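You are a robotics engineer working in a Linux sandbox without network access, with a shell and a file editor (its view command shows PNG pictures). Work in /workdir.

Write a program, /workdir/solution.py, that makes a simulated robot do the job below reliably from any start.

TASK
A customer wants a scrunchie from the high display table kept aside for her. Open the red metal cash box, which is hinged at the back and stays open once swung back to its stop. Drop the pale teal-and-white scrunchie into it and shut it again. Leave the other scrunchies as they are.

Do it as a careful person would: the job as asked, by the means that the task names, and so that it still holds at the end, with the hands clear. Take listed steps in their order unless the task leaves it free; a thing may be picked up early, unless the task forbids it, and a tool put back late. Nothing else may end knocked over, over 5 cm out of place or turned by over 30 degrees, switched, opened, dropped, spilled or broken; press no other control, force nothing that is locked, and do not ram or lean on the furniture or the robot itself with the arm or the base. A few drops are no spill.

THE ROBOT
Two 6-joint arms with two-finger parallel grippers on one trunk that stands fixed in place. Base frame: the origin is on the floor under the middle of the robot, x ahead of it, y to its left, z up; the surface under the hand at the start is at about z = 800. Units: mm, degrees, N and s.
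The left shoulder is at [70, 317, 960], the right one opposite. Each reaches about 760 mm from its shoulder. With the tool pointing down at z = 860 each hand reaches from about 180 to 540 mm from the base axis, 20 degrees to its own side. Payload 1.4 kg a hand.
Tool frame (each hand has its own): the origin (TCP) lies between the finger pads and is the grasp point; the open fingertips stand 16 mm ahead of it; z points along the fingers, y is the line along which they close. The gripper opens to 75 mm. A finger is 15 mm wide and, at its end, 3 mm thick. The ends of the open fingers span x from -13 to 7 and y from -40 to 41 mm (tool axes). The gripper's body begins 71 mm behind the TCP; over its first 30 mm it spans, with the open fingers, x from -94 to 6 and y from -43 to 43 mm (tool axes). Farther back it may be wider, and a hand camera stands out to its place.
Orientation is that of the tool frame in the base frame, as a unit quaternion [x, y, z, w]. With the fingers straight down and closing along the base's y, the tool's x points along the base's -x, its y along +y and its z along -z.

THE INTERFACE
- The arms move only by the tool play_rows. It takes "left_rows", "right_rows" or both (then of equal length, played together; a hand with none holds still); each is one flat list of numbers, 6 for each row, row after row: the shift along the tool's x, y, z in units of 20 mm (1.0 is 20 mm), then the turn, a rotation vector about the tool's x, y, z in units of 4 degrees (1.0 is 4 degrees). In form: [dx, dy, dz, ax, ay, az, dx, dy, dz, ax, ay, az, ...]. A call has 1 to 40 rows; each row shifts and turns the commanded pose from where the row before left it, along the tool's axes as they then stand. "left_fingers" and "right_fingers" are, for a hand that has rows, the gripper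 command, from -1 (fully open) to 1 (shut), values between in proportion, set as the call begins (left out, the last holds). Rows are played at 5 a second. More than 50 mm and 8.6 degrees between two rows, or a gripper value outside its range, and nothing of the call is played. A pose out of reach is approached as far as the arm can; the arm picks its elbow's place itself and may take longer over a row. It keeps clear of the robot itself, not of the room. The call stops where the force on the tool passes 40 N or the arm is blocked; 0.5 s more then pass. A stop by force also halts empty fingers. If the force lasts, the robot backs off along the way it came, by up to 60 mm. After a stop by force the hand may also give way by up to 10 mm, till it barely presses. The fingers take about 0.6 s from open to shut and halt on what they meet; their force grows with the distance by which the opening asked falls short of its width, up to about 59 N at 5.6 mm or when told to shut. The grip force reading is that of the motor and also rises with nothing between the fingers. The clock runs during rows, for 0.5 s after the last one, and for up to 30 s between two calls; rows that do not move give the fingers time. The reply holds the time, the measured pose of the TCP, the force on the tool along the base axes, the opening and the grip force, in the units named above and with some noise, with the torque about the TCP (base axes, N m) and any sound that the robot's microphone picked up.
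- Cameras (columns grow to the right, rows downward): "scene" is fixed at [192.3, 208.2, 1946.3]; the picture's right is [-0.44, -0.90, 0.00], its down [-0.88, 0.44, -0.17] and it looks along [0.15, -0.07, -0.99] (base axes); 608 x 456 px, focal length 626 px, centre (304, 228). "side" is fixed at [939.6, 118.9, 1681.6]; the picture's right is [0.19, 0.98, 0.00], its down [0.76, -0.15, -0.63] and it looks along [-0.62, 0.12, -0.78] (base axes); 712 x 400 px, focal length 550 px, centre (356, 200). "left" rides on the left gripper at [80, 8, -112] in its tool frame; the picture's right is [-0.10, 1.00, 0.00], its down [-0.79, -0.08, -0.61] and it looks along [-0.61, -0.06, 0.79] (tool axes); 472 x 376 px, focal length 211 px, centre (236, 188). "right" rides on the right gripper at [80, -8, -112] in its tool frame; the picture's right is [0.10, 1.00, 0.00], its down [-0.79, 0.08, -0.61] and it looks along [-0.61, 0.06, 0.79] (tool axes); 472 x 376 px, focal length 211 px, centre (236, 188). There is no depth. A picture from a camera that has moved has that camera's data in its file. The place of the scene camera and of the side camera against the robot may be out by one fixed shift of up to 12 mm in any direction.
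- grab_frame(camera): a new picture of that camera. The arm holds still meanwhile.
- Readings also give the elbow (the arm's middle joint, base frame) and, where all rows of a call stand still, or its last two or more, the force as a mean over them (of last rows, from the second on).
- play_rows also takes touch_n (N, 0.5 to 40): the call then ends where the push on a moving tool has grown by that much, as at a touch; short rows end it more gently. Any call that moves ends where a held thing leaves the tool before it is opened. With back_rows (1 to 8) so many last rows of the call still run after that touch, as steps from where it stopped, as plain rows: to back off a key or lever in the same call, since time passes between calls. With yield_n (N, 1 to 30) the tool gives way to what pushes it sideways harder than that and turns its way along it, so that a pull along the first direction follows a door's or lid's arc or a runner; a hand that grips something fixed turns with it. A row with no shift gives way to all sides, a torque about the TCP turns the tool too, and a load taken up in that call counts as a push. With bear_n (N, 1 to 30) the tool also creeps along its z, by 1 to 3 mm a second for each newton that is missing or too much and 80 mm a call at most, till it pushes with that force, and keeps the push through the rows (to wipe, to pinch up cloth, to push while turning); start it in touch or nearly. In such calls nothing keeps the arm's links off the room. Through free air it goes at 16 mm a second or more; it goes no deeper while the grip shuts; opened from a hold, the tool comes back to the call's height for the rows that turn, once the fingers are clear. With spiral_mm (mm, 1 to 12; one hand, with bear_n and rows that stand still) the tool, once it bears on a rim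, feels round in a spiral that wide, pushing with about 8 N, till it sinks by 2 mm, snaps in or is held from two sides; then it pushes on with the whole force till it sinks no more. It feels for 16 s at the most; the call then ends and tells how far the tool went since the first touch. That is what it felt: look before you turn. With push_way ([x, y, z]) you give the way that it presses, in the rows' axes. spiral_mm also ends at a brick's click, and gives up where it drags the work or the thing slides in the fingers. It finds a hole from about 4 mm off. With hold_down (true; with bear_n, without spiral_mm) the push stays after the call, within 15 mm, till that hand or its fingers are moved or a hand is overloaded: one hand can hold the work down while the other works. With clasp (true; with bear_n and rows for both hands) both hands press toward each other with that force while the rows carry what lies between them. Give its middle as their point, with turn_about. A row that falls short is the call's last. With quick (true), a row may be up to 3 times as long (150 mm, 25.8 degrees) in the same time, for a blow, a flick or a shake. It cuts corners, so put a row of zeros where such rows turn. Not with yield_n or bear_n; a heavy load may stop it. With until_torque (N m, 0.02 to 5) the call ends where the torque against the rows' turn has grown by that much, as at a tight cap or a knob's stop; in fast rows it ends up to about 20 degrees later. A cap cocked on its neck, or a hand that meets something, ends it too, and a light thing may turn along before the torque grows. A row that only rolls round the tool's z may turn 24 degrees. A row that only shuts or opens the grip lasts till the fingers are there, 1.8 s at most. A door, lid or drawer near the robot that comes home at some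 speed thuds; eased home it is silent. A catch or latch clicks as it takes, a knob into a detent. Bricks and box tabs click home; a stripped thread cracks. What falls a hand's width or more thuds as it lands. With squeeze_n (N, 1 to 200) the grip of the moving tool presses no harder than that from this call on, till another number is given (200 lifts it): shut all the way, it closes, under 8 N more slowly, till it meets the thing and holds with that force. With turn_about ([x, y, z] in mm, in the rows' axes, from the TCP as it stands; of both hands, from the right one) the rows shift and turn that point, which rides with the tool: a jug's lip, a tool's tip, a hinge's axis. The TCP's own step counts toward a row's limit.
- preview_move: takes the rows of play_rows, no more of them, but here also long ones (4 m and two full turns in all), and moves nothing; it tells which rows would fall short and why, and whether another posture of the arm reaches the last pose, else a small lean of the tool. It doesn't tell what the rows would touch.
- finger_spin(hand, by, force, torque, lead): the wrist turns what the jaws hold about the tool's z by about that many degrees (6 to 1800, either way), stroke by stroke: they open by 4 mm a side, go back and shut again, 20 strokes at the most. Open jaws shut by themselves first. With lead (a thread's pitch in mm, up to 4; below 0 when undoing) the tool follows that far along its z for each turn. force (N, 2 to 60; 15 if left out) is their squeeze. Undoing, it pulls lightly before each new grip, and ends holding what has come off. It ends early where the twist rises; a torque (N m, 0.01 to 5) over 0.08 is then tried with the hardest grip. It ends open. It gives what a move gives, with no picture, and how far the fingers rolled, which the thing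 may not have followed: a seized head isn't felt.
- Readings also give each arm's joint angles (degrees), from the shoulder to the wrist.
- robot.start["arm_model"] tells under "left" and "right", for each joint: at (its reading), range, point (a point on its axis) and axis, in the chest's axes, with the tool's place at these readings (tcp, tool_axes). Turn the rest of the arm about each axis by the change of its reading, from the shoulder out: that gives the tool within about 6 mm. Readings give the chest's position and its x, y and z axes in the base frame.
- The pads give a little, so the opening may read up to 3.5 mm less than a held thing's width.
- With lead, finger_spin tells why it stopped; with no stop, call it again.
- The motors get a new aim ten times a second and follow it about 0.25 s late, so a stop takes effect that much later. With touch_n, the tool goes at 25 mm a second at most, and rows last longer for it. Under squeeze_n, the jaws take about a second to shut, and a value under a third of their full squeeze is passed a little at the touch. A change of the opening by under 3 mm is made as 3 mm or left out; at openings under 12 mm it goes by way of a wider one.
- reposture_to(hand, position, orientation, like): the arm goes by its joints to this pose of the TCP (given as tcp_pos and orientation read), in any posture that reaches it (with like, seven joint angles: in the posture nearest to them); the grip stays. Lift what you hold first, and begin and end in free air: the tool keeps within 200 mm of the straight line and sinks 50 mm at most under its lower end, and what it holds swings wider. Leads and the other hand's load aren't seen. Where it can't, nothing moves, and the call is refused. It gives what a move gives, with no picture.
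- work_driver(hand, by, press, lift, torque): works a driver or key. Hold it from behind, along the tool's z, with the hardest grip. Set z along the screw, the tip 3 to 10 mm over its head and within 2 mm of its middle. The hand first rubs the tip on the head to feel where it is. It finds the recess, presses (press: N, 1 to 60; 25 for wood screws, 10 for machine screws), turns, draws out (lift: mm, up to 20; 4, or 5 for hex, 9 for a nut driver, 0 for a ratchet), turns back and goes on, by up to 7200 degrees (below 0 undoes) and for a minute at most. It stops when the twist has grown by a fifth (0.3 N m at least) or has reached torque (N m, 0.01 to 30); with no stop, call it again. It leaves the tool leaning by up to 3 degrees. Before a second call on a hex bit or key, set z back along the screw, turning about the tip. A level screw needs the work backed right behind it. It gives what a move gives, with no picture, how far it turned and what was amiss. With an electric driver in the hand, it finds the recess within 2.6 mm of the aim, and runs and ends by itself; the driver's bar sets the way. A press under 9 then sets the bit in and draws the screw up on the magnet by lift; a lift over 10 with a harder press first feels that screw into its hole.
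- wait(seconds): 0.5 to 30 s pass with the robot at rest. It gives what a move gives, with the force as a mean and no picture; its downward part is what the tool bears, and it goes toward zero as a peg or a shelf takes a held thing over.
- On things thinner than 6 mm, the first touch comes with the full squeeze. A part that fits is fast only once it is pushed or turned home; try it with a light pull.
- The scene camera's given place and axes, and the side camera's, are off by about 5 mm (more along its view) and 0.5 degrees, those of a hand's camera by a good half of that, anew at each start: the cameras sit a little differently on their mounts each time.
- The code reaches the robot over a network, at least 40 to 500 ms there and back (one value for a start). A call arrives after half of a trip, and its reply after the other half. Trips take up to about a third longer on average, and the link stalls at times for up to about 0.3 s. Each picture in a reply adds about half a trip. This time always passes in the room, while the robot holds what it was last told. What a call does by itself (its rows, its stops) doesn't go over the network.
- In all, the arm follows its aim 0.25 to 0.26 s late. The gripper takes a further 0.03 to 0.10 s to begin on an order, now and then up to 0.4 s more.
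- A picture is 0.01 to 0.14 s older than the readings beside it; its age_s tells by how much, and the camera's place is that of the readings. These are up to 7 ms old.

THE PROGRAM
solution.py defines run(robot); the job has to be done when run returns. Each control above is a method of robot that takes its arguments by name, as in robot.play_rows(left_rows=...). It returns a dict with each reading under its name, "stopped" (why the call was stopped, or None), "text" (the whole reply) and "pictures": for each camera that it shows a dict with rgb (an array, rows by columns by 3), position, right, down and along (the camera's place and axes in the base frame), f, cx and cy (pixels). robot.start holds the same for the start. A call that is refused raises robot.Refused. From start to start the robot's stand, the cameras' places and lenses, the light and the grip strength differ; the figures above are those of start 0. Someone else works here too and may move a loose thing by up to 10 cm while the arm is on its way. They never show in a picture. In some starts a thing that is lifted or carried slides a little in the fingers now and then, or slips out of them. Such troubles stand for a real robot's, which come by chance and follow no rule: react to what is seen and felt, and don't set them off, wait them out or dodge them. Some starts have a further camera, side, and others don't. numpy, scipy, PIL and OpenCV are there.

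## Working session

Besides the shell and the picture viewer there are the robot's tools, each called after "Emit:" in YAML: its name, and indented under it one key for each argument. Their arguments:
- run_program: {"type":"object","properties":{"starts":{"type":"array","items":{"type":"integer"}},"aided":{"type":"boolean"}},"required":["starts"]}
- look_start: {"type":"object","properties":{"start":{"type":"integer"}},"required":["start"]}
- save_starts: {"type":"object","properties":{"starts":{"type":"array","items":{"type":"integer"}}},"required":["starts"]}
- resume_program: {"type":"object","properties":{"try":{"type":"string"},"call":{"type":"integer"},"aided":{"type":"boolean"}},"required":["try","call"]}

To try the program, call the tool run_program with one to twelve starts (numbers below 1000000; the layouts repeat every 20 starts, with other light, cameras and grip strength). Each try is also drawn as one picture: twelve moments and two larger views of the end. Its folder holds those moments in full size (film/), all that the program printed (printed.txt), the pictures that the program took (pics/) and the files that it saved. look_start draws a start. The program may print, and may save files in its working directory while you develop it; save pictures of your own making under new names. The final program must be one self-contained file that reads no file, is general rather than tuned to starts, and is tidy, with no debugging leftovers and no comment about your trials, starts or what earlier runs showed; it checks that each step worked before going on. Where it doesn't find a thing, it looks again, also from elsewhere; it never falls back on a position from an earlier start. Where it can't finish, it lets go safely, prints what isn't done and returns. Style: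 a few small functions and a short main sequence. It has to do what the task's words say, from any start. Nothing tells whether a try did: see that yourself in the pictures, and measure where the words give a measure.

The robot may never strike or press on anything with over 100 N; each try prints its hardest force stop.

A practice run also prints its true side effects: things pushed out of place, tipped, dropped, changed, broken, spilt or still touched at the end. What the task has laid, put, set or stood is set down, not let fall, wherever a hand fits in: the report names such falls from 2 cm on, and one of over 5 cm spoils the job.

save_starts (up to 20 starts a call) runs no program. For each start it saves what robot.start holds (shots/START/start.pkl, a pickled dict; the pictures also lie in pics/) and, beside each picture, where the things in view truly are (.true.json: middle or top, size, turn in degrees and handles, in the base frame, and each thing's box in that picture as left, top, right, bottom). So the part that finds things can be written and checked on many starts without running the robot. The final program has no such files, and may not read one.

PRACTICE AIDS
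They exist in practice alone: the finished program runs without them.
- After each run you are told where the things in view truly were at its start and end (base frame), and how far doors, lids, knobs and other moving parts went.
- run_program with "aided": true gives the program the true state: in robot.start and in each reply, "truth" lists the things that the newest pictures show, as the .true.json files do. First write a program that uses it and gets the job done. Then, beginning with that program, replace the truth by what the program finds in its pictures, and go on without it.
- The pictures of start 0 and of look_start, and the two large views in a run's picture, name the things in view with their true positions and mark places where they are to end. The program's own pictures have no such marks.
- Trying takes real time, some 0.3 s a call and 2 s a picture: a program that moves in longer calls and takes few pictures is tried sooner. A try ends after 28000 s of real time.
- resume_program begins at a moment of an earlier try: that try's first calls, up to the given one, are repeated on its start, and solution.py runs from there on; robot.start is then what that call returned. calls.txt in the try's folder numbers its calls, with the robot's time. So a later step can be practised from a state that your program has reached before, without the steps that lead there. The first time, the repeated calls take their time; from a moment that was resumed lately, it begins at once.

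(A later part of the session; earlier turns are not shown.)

Emit:
run_program:
  starts: [3,9,16,2035,4015]
  aided: true

```text
start 3: the program ran to its end; ended at 229 s after 130 calls; force stops 0; side effects: none; picture: runs/073_start3/film.png
truly, at the start (base frame, mm): scrunchie middle [426.0, 403.0, 971.0], turned -10.0 degrees; cash box middle [386.0, 172.0, 826.0], turned -79.0 degrees; zip pouch middle [432.0, -236.0, 857.0], turned 100.0 degrees; shoe riser middle [444.0, -478.0, 828.0], turned 100.0 degrees; sneaker middle [445.0, -483.0, 904.0], turned 94.0 degrees; scrunchie middle [387.0, 432.0, 943.0], turned -110.0 degrees; scrunchie middle [418.0, 531.0, 943.0], turned -160.0 degrees; quilted handbag middle [414.0, -46.0, 880.0], turned 100.0 degrees; woven shoulder bag middle [365.0, -59.0, 1072.0], turned 100.0 degrees; pedestal tray middle [451.0, 463.0, 873.0], turned 100.0 degrees; scrunchie middle [456.0, 492.0, 971.0], turned -60.0 degrees; visor middle [618.0, -192.0, 836.0], turned 96.0 degrees; sneaker middle [585.0, -471.0, 848.0], turned 92.0 degrees; scrunchie middle [488.0, 398.0, 943.0], turned 100.0 degrees; scrunchie middle [514.0, 495.0, 943.0], turned 150.0 degrees; sweater on a hanger middle [85.0, 871.0, 941.0], turned 86.0 degrees
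truly, at the end (base frame, mm): scrunchie middle [374.0, 187.0, 817.0], turned -1.0 degrees; cash box middle [382.0, 168.0, 827.0], turned -78.0 degrees; scrunchie middle [387.0, 434.0, 943.0], turned -110.0 degrees; scrunchie middle [418.0, 530.0, 943.0], turned -160.0 degrees; scrunchie middle [455.0, 492.0, 971.0], turned -60.0 degrees; woven shoulder bag middle [365.0, -59.0, 1072.0], turned 100.0 degrees; pedestal tray middle [451.0, 463.0, 873.0], turned 100.0 degrees; zip pouch middle [432.0, -236.0, 857.0], turned 100.0 degrees; scrunchie middle [490.0, 400.0, 943.0], turned 103.0 degrees; scrunchie middle [514.0, 495.0, 943.0], turned 150.0 degrees; quilted handbag middle [415.0, -49.0, 880.0], turned 100.0 degrees; sneaker middle [445.0, -483.0, 904.0], turned 94.0 degrees; shoe riser middle [444.0, -478.0, 828.0], turned 100.0 degrees; cash box lid middle [380.0, 167.0, 876.0], turned to -0.0 degrees (shut 0.0, open 105.0); trucker cap middle [414.0, -24.0, 1292.0], turned 110.0 degrees; sunglasses middle [563.0, 419.0, 826.0], turned 82.0 degrees
truly, parts that move: cash box lid turns from 0 (shut) to 105 (open) degrees: -0 at the start, -0 to 105 on the way, -0 at the end
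drop at 0.0
Done.

start 9: the program ran to its end; ended at 295 s after 150 calls; force stops 0; side effects: none; picture: runs/073_start9/film.png
truly, at the start (base frame, mm): scrunchie middle [426.0, 403.0, 971.0], turned -10.0 degrees; cash box middle [386.0, 172.0, 826.0], turned -79.0 degrees; zip pouch middle [432.0, -236.0, 857.0], turned 100.0 degrees; shoe riser middle [444.0, -478.0, 828.0], turned 100.0 degrees; sneaker middle [445.0, -483.0, 904.0], turned 94.0 degrees; scrunchie middle [387.0, 432.0, 943.0], turned -110.0 degrees; scrunchie middle [418.0, 531.0, 943.0], turned -160.0 degrees; quilted handbag middle [414.0, -46.0, 880.0], turned 100.0 degrees; woven shoulder bag middle [365.0, -59.0, 1072.0], turned 100.0 degrees; pedestal tray middle [451.0, 463.0, 873.0], turned 100.0 degrees; scrunchie middle [456.0, 492.0, 971.0], turned -60.0 degrees; visor middle [618.0, -192.0, 836.0], turned 96.0 degrees; sneaker middle [585.0, -471.0, 848.0], turned 92.0 degrees; sweater on a hanger middle [85.0, 871.0, 941.0], turned 86.0 degrees; scrunchie middle [488.0, 398.0, 943.0], turned 100.0 degrees; scrunchie middle [514.0, 495.0, 943.0], turned 150.0 degrees
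truly, at the end (base frame, mm): scrunchie middle [394.0, 229.0, 817.0], turned -9.0 degrees; cash box middle [397.0, 175.0, 826.0], turned -79.0 degrees; scrunchie middle [385.0, 434.0, 943.0], turned -111.0 degrees; scrunchie middle [418.0, 531.0, 943.0], turned -160.0 degrees; woven shoulder bag middle [365.0, -59.0, 1072.0], turned 100.0 degrees; scrunchie middle [455.0, 493.0, 971.0], turned -60.0 degrees; pedestal tray middle [451.0, 463.0, 873.0], turned 100.0 degrees; zip pouch middle [432.0, -236.0, 857.0], turned 100.0 degrees; scrunchie middle [493.0, 397.0, 943.0], turned 96.0 degrees; scrunchie middle [514.0, 495.0, 943.0], turned 150.0 degrees; quilted handbag middle [414.0, -46.0, 880.0], turned 100.0 degrees; sneaker middle [445.0, -483.0, 904.0], turned 94.0 degrees; shoe riser middle [444.0, -478.0, 828.0], turned 100.0 degrees; cash box lid middle [395.0, 175.0, 876.0], turned to -0.0 degrees (shut 0.0, open 105.0); trucker cap middle [414.0, -24.0, 1292.0], turned 110.0 degrees
truly, parts that move: cash box lid turns from 0 (shut) to 105 (open) degrees: -0 at the start, -0 to 105 on the way, -0 at the end
drop at 0.35
Done.

start 16: the program ran to its end; ended at 277 s after 143 calls; force stops 0; side effects: none; picture: runs/073_start16/film.png
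truly, at the start (base frame, mm): scrunchie middle [461.0, 438.0, 971.0], turned -10.0 degrees; cash box middle [422.0, 208.0, 826.0], turned -79.0 degrees; zip pouch middle [467.0, -201.0, 857.0], turned 100.0 degrees; shoe riser middle [479.0, -443.0, 828.0], turned 100.0 degrees; sneaker middle [480.0, -448.0, 904.0], turned 94.0 degrees; scrunchie middle [423.0, 467.0, 943.0], turned -110.0 degrees; scrunchie middle [454.0, 566.0, 943.0], turned -160.0 degrees; quilted handbag middle [449.0, -10.0, 880.0], turned 100.0 degrees; woven shoulder bag middle [401.0, -24.0, 1072.0], turned 100.0 degrees; pedestal tray middle [486.0, 498.0, 873.0], turned 100.0 degrees; sneaker middle [620.0, -436.0, 848.0], turned 92.0 degrees; scrunchie middle [491.0, 528.0, 971.0], turned -60.0 degrees; sweater on a hanger middle [121.0, 907.0, 941.0], turned 86.0 degrees; visor middle [654.0, -157.0, 836.0], turned 96.0 degrees; sweater on a hanger middle [75.0, 910.0, 941.0], turned 86.0 degrees; scrunchie middle [523.0, 434.0, 943.0], turned 100.0 degrees
truly, at the end (base frame, mm): scrunchie middle [426.0, 261.0, 817.0], turned -9.0 degrees; cash box middle [432.0, 209.0, 827.0], turned -78.0 degrees; scrunchie middle [422.0, 466.0, 943.0], turned -108.0 degrees; scrunchie middle [454.0, 566.0, 943.0], turned -160.0 degrees; scrunchie middle [491.0, 528.0, 971.0], turned -60.0 degrees; woven shoulder bag middle [401.0, -24.0, 1072.0], turned 100.0 degrees; pedestal tray middle [486.0, 498.0, 873.0], turned 100.0 degrees; zip pouch middle [467.0, -201.0, 857.0], turned 100.0 degrees; scrunchie middle [525.0, 434.0, 943.0], turned 100.0 degrees; sneaker middle [480.0, -448.0, 904.0], turned 94.0 degrees; scrunchie middle [550.0, 530.0, 943.0], turned 150.0 degrees; shoe riser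 middle [479.0, -443.0, 828.0], turned 100.0 degrees; quilted handbag middle [449.0, -12.0, 880.0], turned 100.0 degrees; cash box lid middle [430.0, 208.0, 876.0], turned to -0.0 degrees (shut 0.0, open 105.0); trucker cap middle [450.0, 12.0, 1292.0], turned 110.0 degrees
truly, parts that move: cash box lid turns from 0 (shut) to 105 (open) degrees: -0 at the start, -0 to 105 on the way, -0 at the end
drop at -0.05
Done.

start 2035: the program ran to its end; ended at 320 s after 227 calls; force stops 0; side effects: none; picture: runs/073_start2035/film.png
truly, at the start (base frame, mm): scrunchie middle [736.0, -116.0, 971.0], turned -55.0 degrees; cash box middle [545.0, -251.0, 826.0], turned -124.0 degrees; cash box lid middle [543.0, -250.0, 876.0], turned to -0.0 degrees (shut 0.0, open 105.0); quilted handbag middle [410.0, -425.0, 880.0], turned 55.0 degrees; woven shoulder bag middle [366.0, -400.0, 1072.0], turned 55.0 degrees; zip pouch middle [288.0, -572.0, 857.0], turned 55.0 degrees; scrunchie middle [729.0, -69.0, 943.0], turned -155.0 degrees; scrunchie middle [777.0, -163.0, 943.0], turned 55.0 degrees; sweater on a hanger middle [737.0, 559.0, 941.0], turned 41.0 degrees; pedestal tray middle [796.0, -91.0, 873.0], turned 55.0 degrees; sweater on a hanger middle [767.0, 525.0, 941.0], turned 41.0 degrees; sweater on a hanger middle [797.0, 490.0, 941.0], turned 41.0 degrees; visor middle [451.0, -673.0, 836.0], turned 51.0 degrees
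truly, at the end (base frame, mm): scrunchie middle [537.0, -204.0, 819.0], turned -171.0 degrees; cash box middle [548.0, -246.0, 827.0], turned -123.0 degrees; woven shoulder bag middle [366.0, -400.0, 1072.0], turned 55.0 degrees; quilted handbag middle [410.0, -425.0, 880.0], turned 55.0 degrees; trucker cap middle [426.0, -410.0, 1292.0], turned 65.0 degrees; zip pouch middle [288.0, -572.0, 857.0], turned 55.0 degrees; cash box lid middle [546.0, -244.0, 876.0], turned to -0.0 degrees (shut 0.0, open 105.0)
truly, parts that move: cash box lid turns from 0 (shut) to 105 (open) degrees: -0 at the start, -0 to 105 on the way, -0 at the end
drop at 0.05
Done.

start 4015: the program ran to its end; ended at 350 s after 283 calls; force stops 0; side effects: float box lid was changed; picture: runs/073_start4015/film.png
truly, at the start (base frame, mm): scrunchie middle [736.0, -116.0, 971.0], turned -55.0 degrees; cash box middle [545.0, -251.0, 826.0], turned -124.0 degrees; cash box lid middle [543.0, -250.0, 876.0], turned to -0.0 degrees (shut 0.0, open 105.0); quilted handbag middle [410.0, -425.0, 880.0], turned 55.0 degrees; woven shoulder bag middle [366.0, -400.0, 1072.0], turned 55.0 degrees; zip pouch middle [288.0, -572.0, 857.0], turned 55.0 degrees; scrunchie middle [729.0, -69.0, 943.0], turned -155.0 degrees; scrunchie middle [777.0, -163.0, 943.0], turned 55.0 degrees; sweater on a hanger middle [737.0, 559.0, 941.0], turned 41.0 degrees; pedestal tray middle [796.0, -91.0, 873.0], turned 55.0 degrees; sweater on a hanger middle [767.0, 525.0, 941.0], turned 41.0 degrees; sweater on a hanger middle [797.0, 490.0, 941.0], turned 41.0 degrees; visor middle [451.0, -673.0, 836.0], turned 51.0 degrees
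truly, at the end (base frame, mm): scrunchie middle [718.0, -110.0, 960.0], turned 0.0 degrees; cash box middle [556.0, -250.0, 826.0], turned -119.0 degrees; woven shoulder bag middle [366.0, -400.0, 1072.0], turned 43.0 degrees; quilted handbag middle [410.0, -425.0, 880.0], turned 55.0 degrees; trucker cap middle [439.0, -396.0, 1286.0], turned 89.0 degrees; zip pouch middle [288.0, -572.0, 857.0], turned 55.0 degrees
truly, parts that move: cash box lid turns from 0 (shut) to 105 (open) degrees: -0 at the start, -0 to 105 on the way, 105 at the end
Not done: put the teal scrunchie into it, shut the cash box
```

```bash
cd /workdir; ls; ls runs | tail -20; cat runs/073_start4015/out.txt | cut -c1-260 | head -150
```

```text
body.py
head.py
lib0.py
mk.sh
mkx.sh
pics
runs
shots
solution.py
src
start0
tools
view
070_start6
071_start12
071_start14
071_start27
071_start37
071_start39
071_start6
072_start56
072_start57
072_start58
072_start59
072_start60
072_start61
072_start62
072_start63
073_start16
073_start2035
073_start3
073_start4015
073_start9
  fit0 box scene 0.77 ['1.77+1.00', '1.73+1.00'] sh 1.00 tilt 0.0 lid 0.6/-0.0 err [ -6.1 -15.6   0.1   0.6]
MOVED cash box [ 85.  -29.5]
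TRY open the cash box
  ! 5 right hand OOR: row 12 (row 12: joint 4 at its end (1 is at the shoulder); short by 20.0 mm and 3.0 
restate right [13.3  2.3  9.1] [-2.2 -2.9  0.7]
  fit1 box right 0.38 ['1.04+0.93', '0.42+0.08'] sh 0.66 tilt 0.0 lid -0.3/-0.0 err [ 69.4 -30.8  -1.5   1.1]
  fit2 box right 0.50 [-16 -48] sh 0.00 tilt 0.0 lid -0.3/-0.0 err [ 69.5 -30.9  -1.5   1.1]
  fit3 box right 0.40 ['0.71+0.65', '0.61+0.30'] sh 0.31 tilt -0.0 lid -0.3/-0.0 err [70.2 -0.1 -1.6  3. ]
  fit4 box scene 0.78 ['1.78+1.00', '1.73+1.00'] sh 1.00 tilt 0.0 lid 0.7/-0.0 err [-14.3  -4.5  -1.5   0.5]
  fit5 box right 0.66 ['1.16+0.94', '0.65+0.21'] sh 0.50 tilt 0.0 lid 0.8/-0.0 err [ -7.9 -22.4   3.7   0.2]
TRY open the cash box
  fit6 box right 0.63 ['1.04+0.94', '0.64+0.07'] sh 0.41 tilt 0.0 lid -0.2/-0.0 err [-10.7 -24.6   3.4  -0.4]
  fit7 box right 0.79 [20  4] sh 1.00 tilt 0.0 lid -0.4/-0.0 err [-1.8 -9.   4.5 -2.3]
  fit8 box right 0.83 [0 0] sh 0.91 tilt 0.0 lid 0.1/-0.0 err [ 4.1 -9.8  3.5 -3.5]
servo [ 2.6  2.2 -0.2] [0. 0. 0.]
  fit9 box right 0.82 [0 0] sh 0.86 tilt 0.0 lid 0.6/-0.0 err [ 2.7 -7.9  2.7 -2.9]
servo [ 0.3  1.6 -1.4] [ 2.2  0.1 -0.1]
  fit10 box right 0.85 [0 0] sh 0.95 tilt 0.0 lid 0.7/-0.0 err [ 1.1 -7.   2.6 -2.8]
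servo [-1.5 -0.1 -1. ] [ 3.   0.8 -1. ]
pinch 69.8 [-87.7  -1.2  54.4]
tilt [ 8.2 -2.4  5.2]  r [-87.8  -0.1  78.2] F[-3.2 -4.5 -6.8] w69.8 box [ 8.  1. 12.] 0.0 9 lid 0.1
tilt [ 7.  -2.3  1.8]  r [-87.1   0.4  81.6] F[-5.  -6.3 -6.1] w69.8 box [ 8.1  1.  14. ] 0.0 10 lid 0.1
foot False 0.1
  fit11 box left 0.79 [-24   0] sh 0.86 tilt 10.1 lid 0.0/0.1 err [-13.1  -0.2   4.6  -2.3]
  fit12 box left 0.67 [0 0] sh 0.94 tilt 10.1 lid 0.0/0.1 err [-14.1   1.1   4.7  -2.3]
servo [ 0.8 -2.2 -7. ] [0. 0. 0.]
  fit13 box left 0.65 [0 0] sh 0.83 tilt 10.1 lid 0.0/0.1 err [-14.4   1.    5.1  -2.3]
servo [-2.4  0.1 -0.6] [-1.1 -1.  -4.6]
stem3 25  r [-91.7   0.   52.7] F[-1.7 -3.6 -6.1] w69.8 h-3p57 l [-75.4   2.8  18.3] F[-6.3  2.2  4.9] w51.5 h-22p15 box [ 5.4  0.9 15.2] 0.0 10 lid 0.1
pull 10 7.0 50  r [-97.7   3.1  51.8] F[10.   2.5 -5.8] w69.8 h-2p58 l [-75.1   3.9  17.3] F[-13.2   2.4   6.2] w51.4 h-22p15 box [ 5.4  0.9 15.2] 0.0 10 lid 0.1
foot False 0.1
pull 16 8.3 60  r [-94.8   1.5  51.3] F[20.5  5.3 -6.5] w69.8 h-3p58 l [-69.6   1.   16.7] F[-17.6   3.4   8.5] w50.9 h-23p15 box [ 5.4  0.8 15.2] 0.0 10 lid 0.1
foot False 0.1
pull 22 9.6 71  r [-94.9   2.2  52.5] F[25.3  3.9 -7.8] w69.8 h-2p58 l [-67.   -0.6  16.9] F[-21.8   3.8   9.7] w50.6 h-23p15 box [ 4.9  1.6 15.1] 0.0 10 lid 0.1
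foot False 0.1
pull 23 10.9 72  r [-92.7   1.1  53.9] F[26.4  3.9 -9. ] w69.8 h-1p58 l [-64.3  -3.   16.5] F[-22.1   4.4   9.2] w50.4 h-23p15 box [ 4.6  1.6 16.1] -1.0 10 lid 0.1
foot False 0.1
pull 23 12.2 72  r [-92.1   1.8  56.8] F[ 24.9   2.8 -10. ] w69.8 h0p56 l [-63.4  -4.1  15.4] F[-22.9   4.6   9.2] w50.6 h-22p14 box [ 4.3  4.5 19.2] -1.0 11 lid 0.1
foot False 0.1
pull 23 12.5 72  r [-92.1   2.6  54.8] F[ 25.    2.  -10.1] w69.8 h1p54 l [-62.1  -6.   11.7] F[-20.8   4.3   8.8] w50.6 h-22p13 box [ 3.2  8.1 21.2] 0.0 12 lid 0.1
foot False 0.1
pull 23 12.8 72  r [-92.5   0.1  54.5] F[ 22.7  -0.2 -11. ] w69.8 h1p53 l [-61.3  -8.5   9.3] F[-24.5   4.4   8.4] w50.6 h-22p12 box [ 2.1  8.  24.2] 0.0 12 lid 0.1
foot False 0.1
pull 23 13.1 72  r [-92.2   0.3  53.4] F[ 22.    0.6 -11.1] w69.8 h1p52 l [-60.   -8.8   7.4] F[-23.9   4.4   8. ] w50.7 h-22p11 box [ 1.7  9.4 25.3] 0.0 12 lid 0.1
foot False 0.1
pull 23 14.4 72  r [-93.4   2.3  57.4] F[ 22.1   1.1 -10.9] w69.8 h2p51 l [-59.2  -9.1   6.3] F[-24.    4.6   8. ] w50.7 h-23p10 box [-0.2 13.  31. ] 1.0 11 lid 0.2
foot False 0.2
pull 23 14.7 72  r [-105.5    1.4   71.1] F[18.4  0.3 -4.8] w69.8 h3p48 l [-55.4 -10.8   0.7] F[-22.5   4.3   6.5] w49.4 h-23p8 box [ 6.9 17.7 22.1] 2.0 12 lid 22.9
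pull end  r [-85.9  -0.5  76.5] F[ 7.3  3.3 -0.2] w69.8 h1p45 l [-58.6 -15.    6.6] F[-6.   0.4  0.2] w51.5 h-24p7 box [ 8.9 17.6  3.9] 3.0 0 lid 22.8
foot True 22.3
foot True 18.1
slide [ 10.1 -11.7] -15.4  r [-82.9  -0.  107.5] F[ 3.2  2.8 -1.1] w69.8 box [ 4.5 16.4  1. ] 4.0 0 lid 18.1
slide [ 7.8 -8.6] -11.6  r [-83.    0.  107.3] F[-1.1  1.8 -1. ] w69.8 box [ 4.4 16.5  1. ] 4.0 0 lid 18.1
slide [ 6.7 -7.5] -10.2  r [-83.1   0.  107. ] F[-5.4 -0.7 -0.9] w69.8 box [ 4.3 16.5  1. ] 4.0 0 lid 18.2
slide [ 3.6 -3.6] -5.6  r [-83.1   0.  107.1] F[-5.5 -0.9 -0.3] w69.8 box [ 6.5 13.2  1. ] 3.0 0 lid 18.1
  ! 76 right hand would fall short: row 1 (row 1: the arm can't take that pose from this posture; short by 
  ! 77 right hand would fall short: row 1 (row 1: joint 4 at its end (1 is at the shoulder); short by 10.0 
  ! 79 right hand would fall short: row 1 (row 1: the arm can't take that pose from this posture; short by 
  ! 80 right hand would fall short: row 1 (row 1: the arm can't take that pose from this posture; short by 
  ! 81 right hand would fall short: row 1 (row 1: the arm can't take that pose from this posture; short by 
  ! 82 right hand would fall short: row 1 (row 1: the arm can't take that pose from this posture; short by 
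  ! 83 right hand would fall short: row 1 (row 1: the arm can't take that pose from this posture; short by 
  ! 84 right hand would fall short: row 1 (row 1: the arm can't take that pose from this posture; short by 
  ! 85 right hand would fall short: row 1 (row 1: the arm can't take that pose from this posture; short by 
  ! 86 right hand would fall short: row 1 (row 1: the arm can't take that pose from this posture; short by 
  ! 88 right hand would fall short: row 1 (row 1: the arm can't take that pose from this posture; short by 
  ! 89 right hand would fall short: row 1 (row 1: the arm can't take that pose from this posture; short by 
  ! 90 right hand would fall short: row 1 (row 1: the arm can't take that pose from this posture; short by 
  ! 91 right hand would fall short: row 1 (row 1: the arm can't take that pose from this posture; short by 
  ! 92 right hand would fall short: row 1 (row 1: the arm can't take that pose from this posture; short by 
  ! 93 right hand would fall short: row 1 (row 1: the arm can't take that pose from this posture; short by 
  ! 94 right hand would fall short: row 1 (row 1: the arm can't take that pose from this posture; short by 
  ! 95 right hand would fall short: row 1 (row 1: the arm can't take that pose from this posture; short by 
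  ! 96 right hand would fall short: row 1 (row 1: the arm can't take that pose from this posture; short by 
  ! 97 right hand would fall short: row 1 (row 1: the arm is stretched; short by 26.0 mm and 1.0 degrees; n
  ! 99 stopped in row 31 (right hand): the held thing left the tool; the commanded pose is now the measured
swing [70, 46, 38]  r [ 69.6   1.9 220.6] F[-1.  -1.6 -1.2] w33.8 box [8.4 7.2 0. ] 5.0 0 lid 105.0
restate right [-0.9  0.8 -0.3] [ 0.1  0.1 -0.2]
  fit14 box right 0.45 ['1.12+0.01', '1.29+0.99'] sh 0.84 tilt 0.0 lid 105.6/105.0 err [-17.   -0.2   5.5  -2.7]
TRY put the teal scrunchie into it
  fit15 scr scene 1.08 [ 40 100] sh 0.00 [1.] lean [0. 0.]/1 err [-27.   -2.  -23.1]
MOVED teal scrunchie [89.2 12.3]
  ! 109 right hand would fall short: row 1, 2, 3 (row 1: joint 4 at its end (1 is at the shoulder); short by
  ! 110 right hand would fall short: row 1, 2, 3 (row 1: joint 4 at its end (1 is at the shoulder); short by
  ! 111 right hand would fall short: row 1, 2, 3 (row 1: joint 4 at its end (1 is at the shoulder); short by
  ! 112 right hand would fall short: row 1, 2, 3 (row 1: joint 4 at its end (1 is at the shoulder); short by
  ! 113 right hand would fall short: row 1, 2, 3 (row 1: joint 4 at its end (1 is at the shoulder); short by
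  ! 114 right hand would fall short: row 1, 2, 3 (row 1: joint 4 at its end (1 is at the shoulder); short by
  ! 115 right hand would fall short: row 1, 2, 3 (row 1: the arm can't take that pose from this posture; sho
  ! 116 right hand would fall short: row 1, 2, 3 (row 1: the arm can't take that pose from this posture; sho
  ! 117 right hand would fall short: row 1, 2, 3 (row 1: the arm can't take that pose from this posture; sho
  ! 118 right hand would fall short: row 2, 3 (row 2: the arm is stretched; short by 34.0 mm and 0.0 degrees
  ! 119 right hand would fall short: row 3 (row 3: the arm is stretched; short by 31.0 mm and 0.0 degrees; n
  fit16 scr right 0.58 [-48 -12] sh 0.00 [1.] lean [0. 0.]/1 err [69.7 -0.6 37.3]
  fit17 scr right 0.40 [-32  44] sh 0.00 [1.] lean [0. 0.]/56 err [91.2  9.9 42.1]
  fit18 scr right 0.47 0.41 0.23 0.16 0.18 0.21 0.25 0.19 sh 0.41 [5.5] lean [-0.3 -1.1]/56 err [42.8 -3.1 56.4]
  ! 124 right hand would fall short: row 1, 2, 3 (row 1: the arm is stretched; short by 69.0 mm and 50.0 deg
  ! 125 right hand would fall short: row 1, 2, 3 (row 1: the arm is stretched; short by 69.0 mm and 46.0 deg
  ! 126 right hand would fall short: row 1, 2, 3 (row 1: the arm is stretched; short by 69.0 mm and 40.0 deg
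  ! 127 right hand would fall short: row 1, 2, 3 (row 1: the arm is stretched; short by 70.0 mm and 35.0 deg
  ! 128 right hand would fall short: row 1, 2, 3 (row 1: the arm is stretched; short by 71.0 mm and 31.0 deg
  ! 129 right hand would fall short: row 1, 2, 3 (row 1: the arm is stretched; short by 73.0 mm and 26.0 deg
  ! 130 right hand would fall short: row 1, 2, 3 (row 1: the arm is stretched; short by 74.0 mm and 21.0 deg
  ! 131 right hand would fall short: row 1, 2, 3 (row 1: the arm is stretched; short by 77.0 mm and 16.0 deg
  ! 132 right hand would fall short: row 2, 3 (row 2: the arm can't take that pose from this posture; short 
pitch 33
  fit19 scr right 0.49 0.36 sh 0.36 [4.7] lean [-0.1 -0.2]/45 err [ 33.5 -10.8  65.5]
servo [-4.6 -6.7 -6.6] [0. 0. 0.]
  fit20 scr right 0.43 0.47 sh 0.47 [4.7] lean [ 0.2 -0.1]/45 err [ 31.2 -10.4  66.1]
servo [1.6 5.7 1.1] [-4.8 -2.1 -4.3]
  fit21 scr right 0.45 0.47 sh 0.47 [4.5] lean [ 0.3 -0.1]/45 err [29.5 -9.8 66.2]
servo [-0.7  0.7 -1.8] [-2.   0.5 -3.6]
down [-0.4  3.9  3.8] [-8.3 -3.1 -1.2]
grip 0.0
  fit22 box right 0.58 ['1.08+0.00', '1.40+1.00'] sh 0.83 tilt -0.0 lid 105.8/105.0 err [-18.9 -11.3   4.8  -3.2]
in box 0.000 0.001
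TRY put the teal scrunchie into it
  fit23 scr scene 1.07 [40 88] sh 0.00 [1.] lean [0. 0.]/32 err [-26.8  -2.2 -12.1]
  ! 150 right hand would fall short: row 1, 2, 3 (row 1: joint 4 at its end (1 is at the shoulder); short by
  ! 151 right hand would fall short: row 1, 2, 3 (row 1: joint 4 at its end (1 is at the shoulder); short by
  ! 152 right hand would fall short: row 1, 2, 3 (row 1: joint 4 at its end (1 is at the shoulder); short by
  ! 153 right hand would fall short: row 1, 2, 3 (row 1: joint 4 at its end (1 is at the shoulder); short by
  ! 154 right hand would fall short: row 1, 2, 3 (row 1: joint 4 at its end (1 is at the shoulder); short by
  ! 155 right hand would fall short: row 1 (row 1: the arm can't take that pose from this posture; short by 
  fit24 scr right 0.41 [-72 -12] sh 0.00 [1.] lean [0. 0.]/32 err [-15.7 -14.4  70.1]
  ! 159 right hand OOR: row 4 (row 4: the arm can't take that pose from this posture; short by 17.0 mm and 0
  fit25 scr right 0.94 [-24 -24] sh 0.00 [1.] lean [0. 0.]/32 err [-13.1 -14.2  69.4]
  fit26 scr right 0.88 0.76 0.85 0.19 0.51 0.80 0.51 0.87 sh 0.87 [5.9] lean [ 17.5 -24.5]/32 err [36.4  0.5 36.8]
  ! 161 right hand would fall short: row 1, 2, 3 (row 1: the arm can't take that pose from this posture; sho
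  ! 162 right hand would fall short: row 1, 2, 3 (row 1: the arm can't take that pose from this posture; sho
  ! 163 right hand would fall short: row 1, 2, 3 (row 1: the arm can't take that pose from this posture; sho
  ! 164 right hand would fall short: row 1, 2, 3 (row 1: the arm can't take that pose from this posture; sho
  ! 165 right hand would fall short: row 1, 2, 3 (row 1: the arm can't take that pose from this posture; sho
  ! 166 right hand would fall short: row 1, 2, 3 (row 1: the arm can't take that pose from this posture; sho
  ! 167 right hand would fall short: row 1, 2, 3 (row 1: the arm can't take that pose from this posture; sho
  ! 168 right hand would fall short: row 1, 2, 3 (row 1: the arm can't take that pose from this posture; sho
  ! 169 right hand would fall short: row 1, 2, 3 (row 1: the arm can't take that pose from this posture; sho
  ! 170 right hand would fall short: row 1, 2, 3 (row 1: the arm can't take that pose from this posture; sho
  ! 171 right hand would fall short: row 1, 2, 3 (row 1: the arm can't take that pose from this posture; sho
pitch 28
  ! 172 right hand OOR: row 1 (row 1: the arm can't take that pose from this posture; short by 4.0 mm and 3.
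  ! 173 right hand OOR: row 2 (row 2: the arm can't take that pose from this posture; short by 7.0 mm and 6.
  ! 174 right hand OOR: row 2 (row 2: the arm can't take that pose from this posture; short by 5.0 mm and 6.
restate right [-4.2 -1.2 -2.1] [ 0.9  0.9 -0.3]
  fit27 box right 0.57 ['0.97+0.00', '1.43+1.00'] sh 0.86 tilt -0.0 lid 105.3/105.0 err [-8.8 -3.2  5.6 -1. ]
in box 0.000 0.001
TRY put the teal scrunchie into it
  fit28 scr scene 1.07 [40 88] sh 0.00 [1.] lean [0. 0.]/32 err [-18.4   0.7 -12. ]
  ! 182 right hand would fall short: row 1, 2, 3 (row 1: joint 4 at its end (1 is at the shoulder); short by
  ! 183 right hand would fall short: row 1, 2, 3 (row 1: joint 4 at its end (1 is at the shoulder); short by
```

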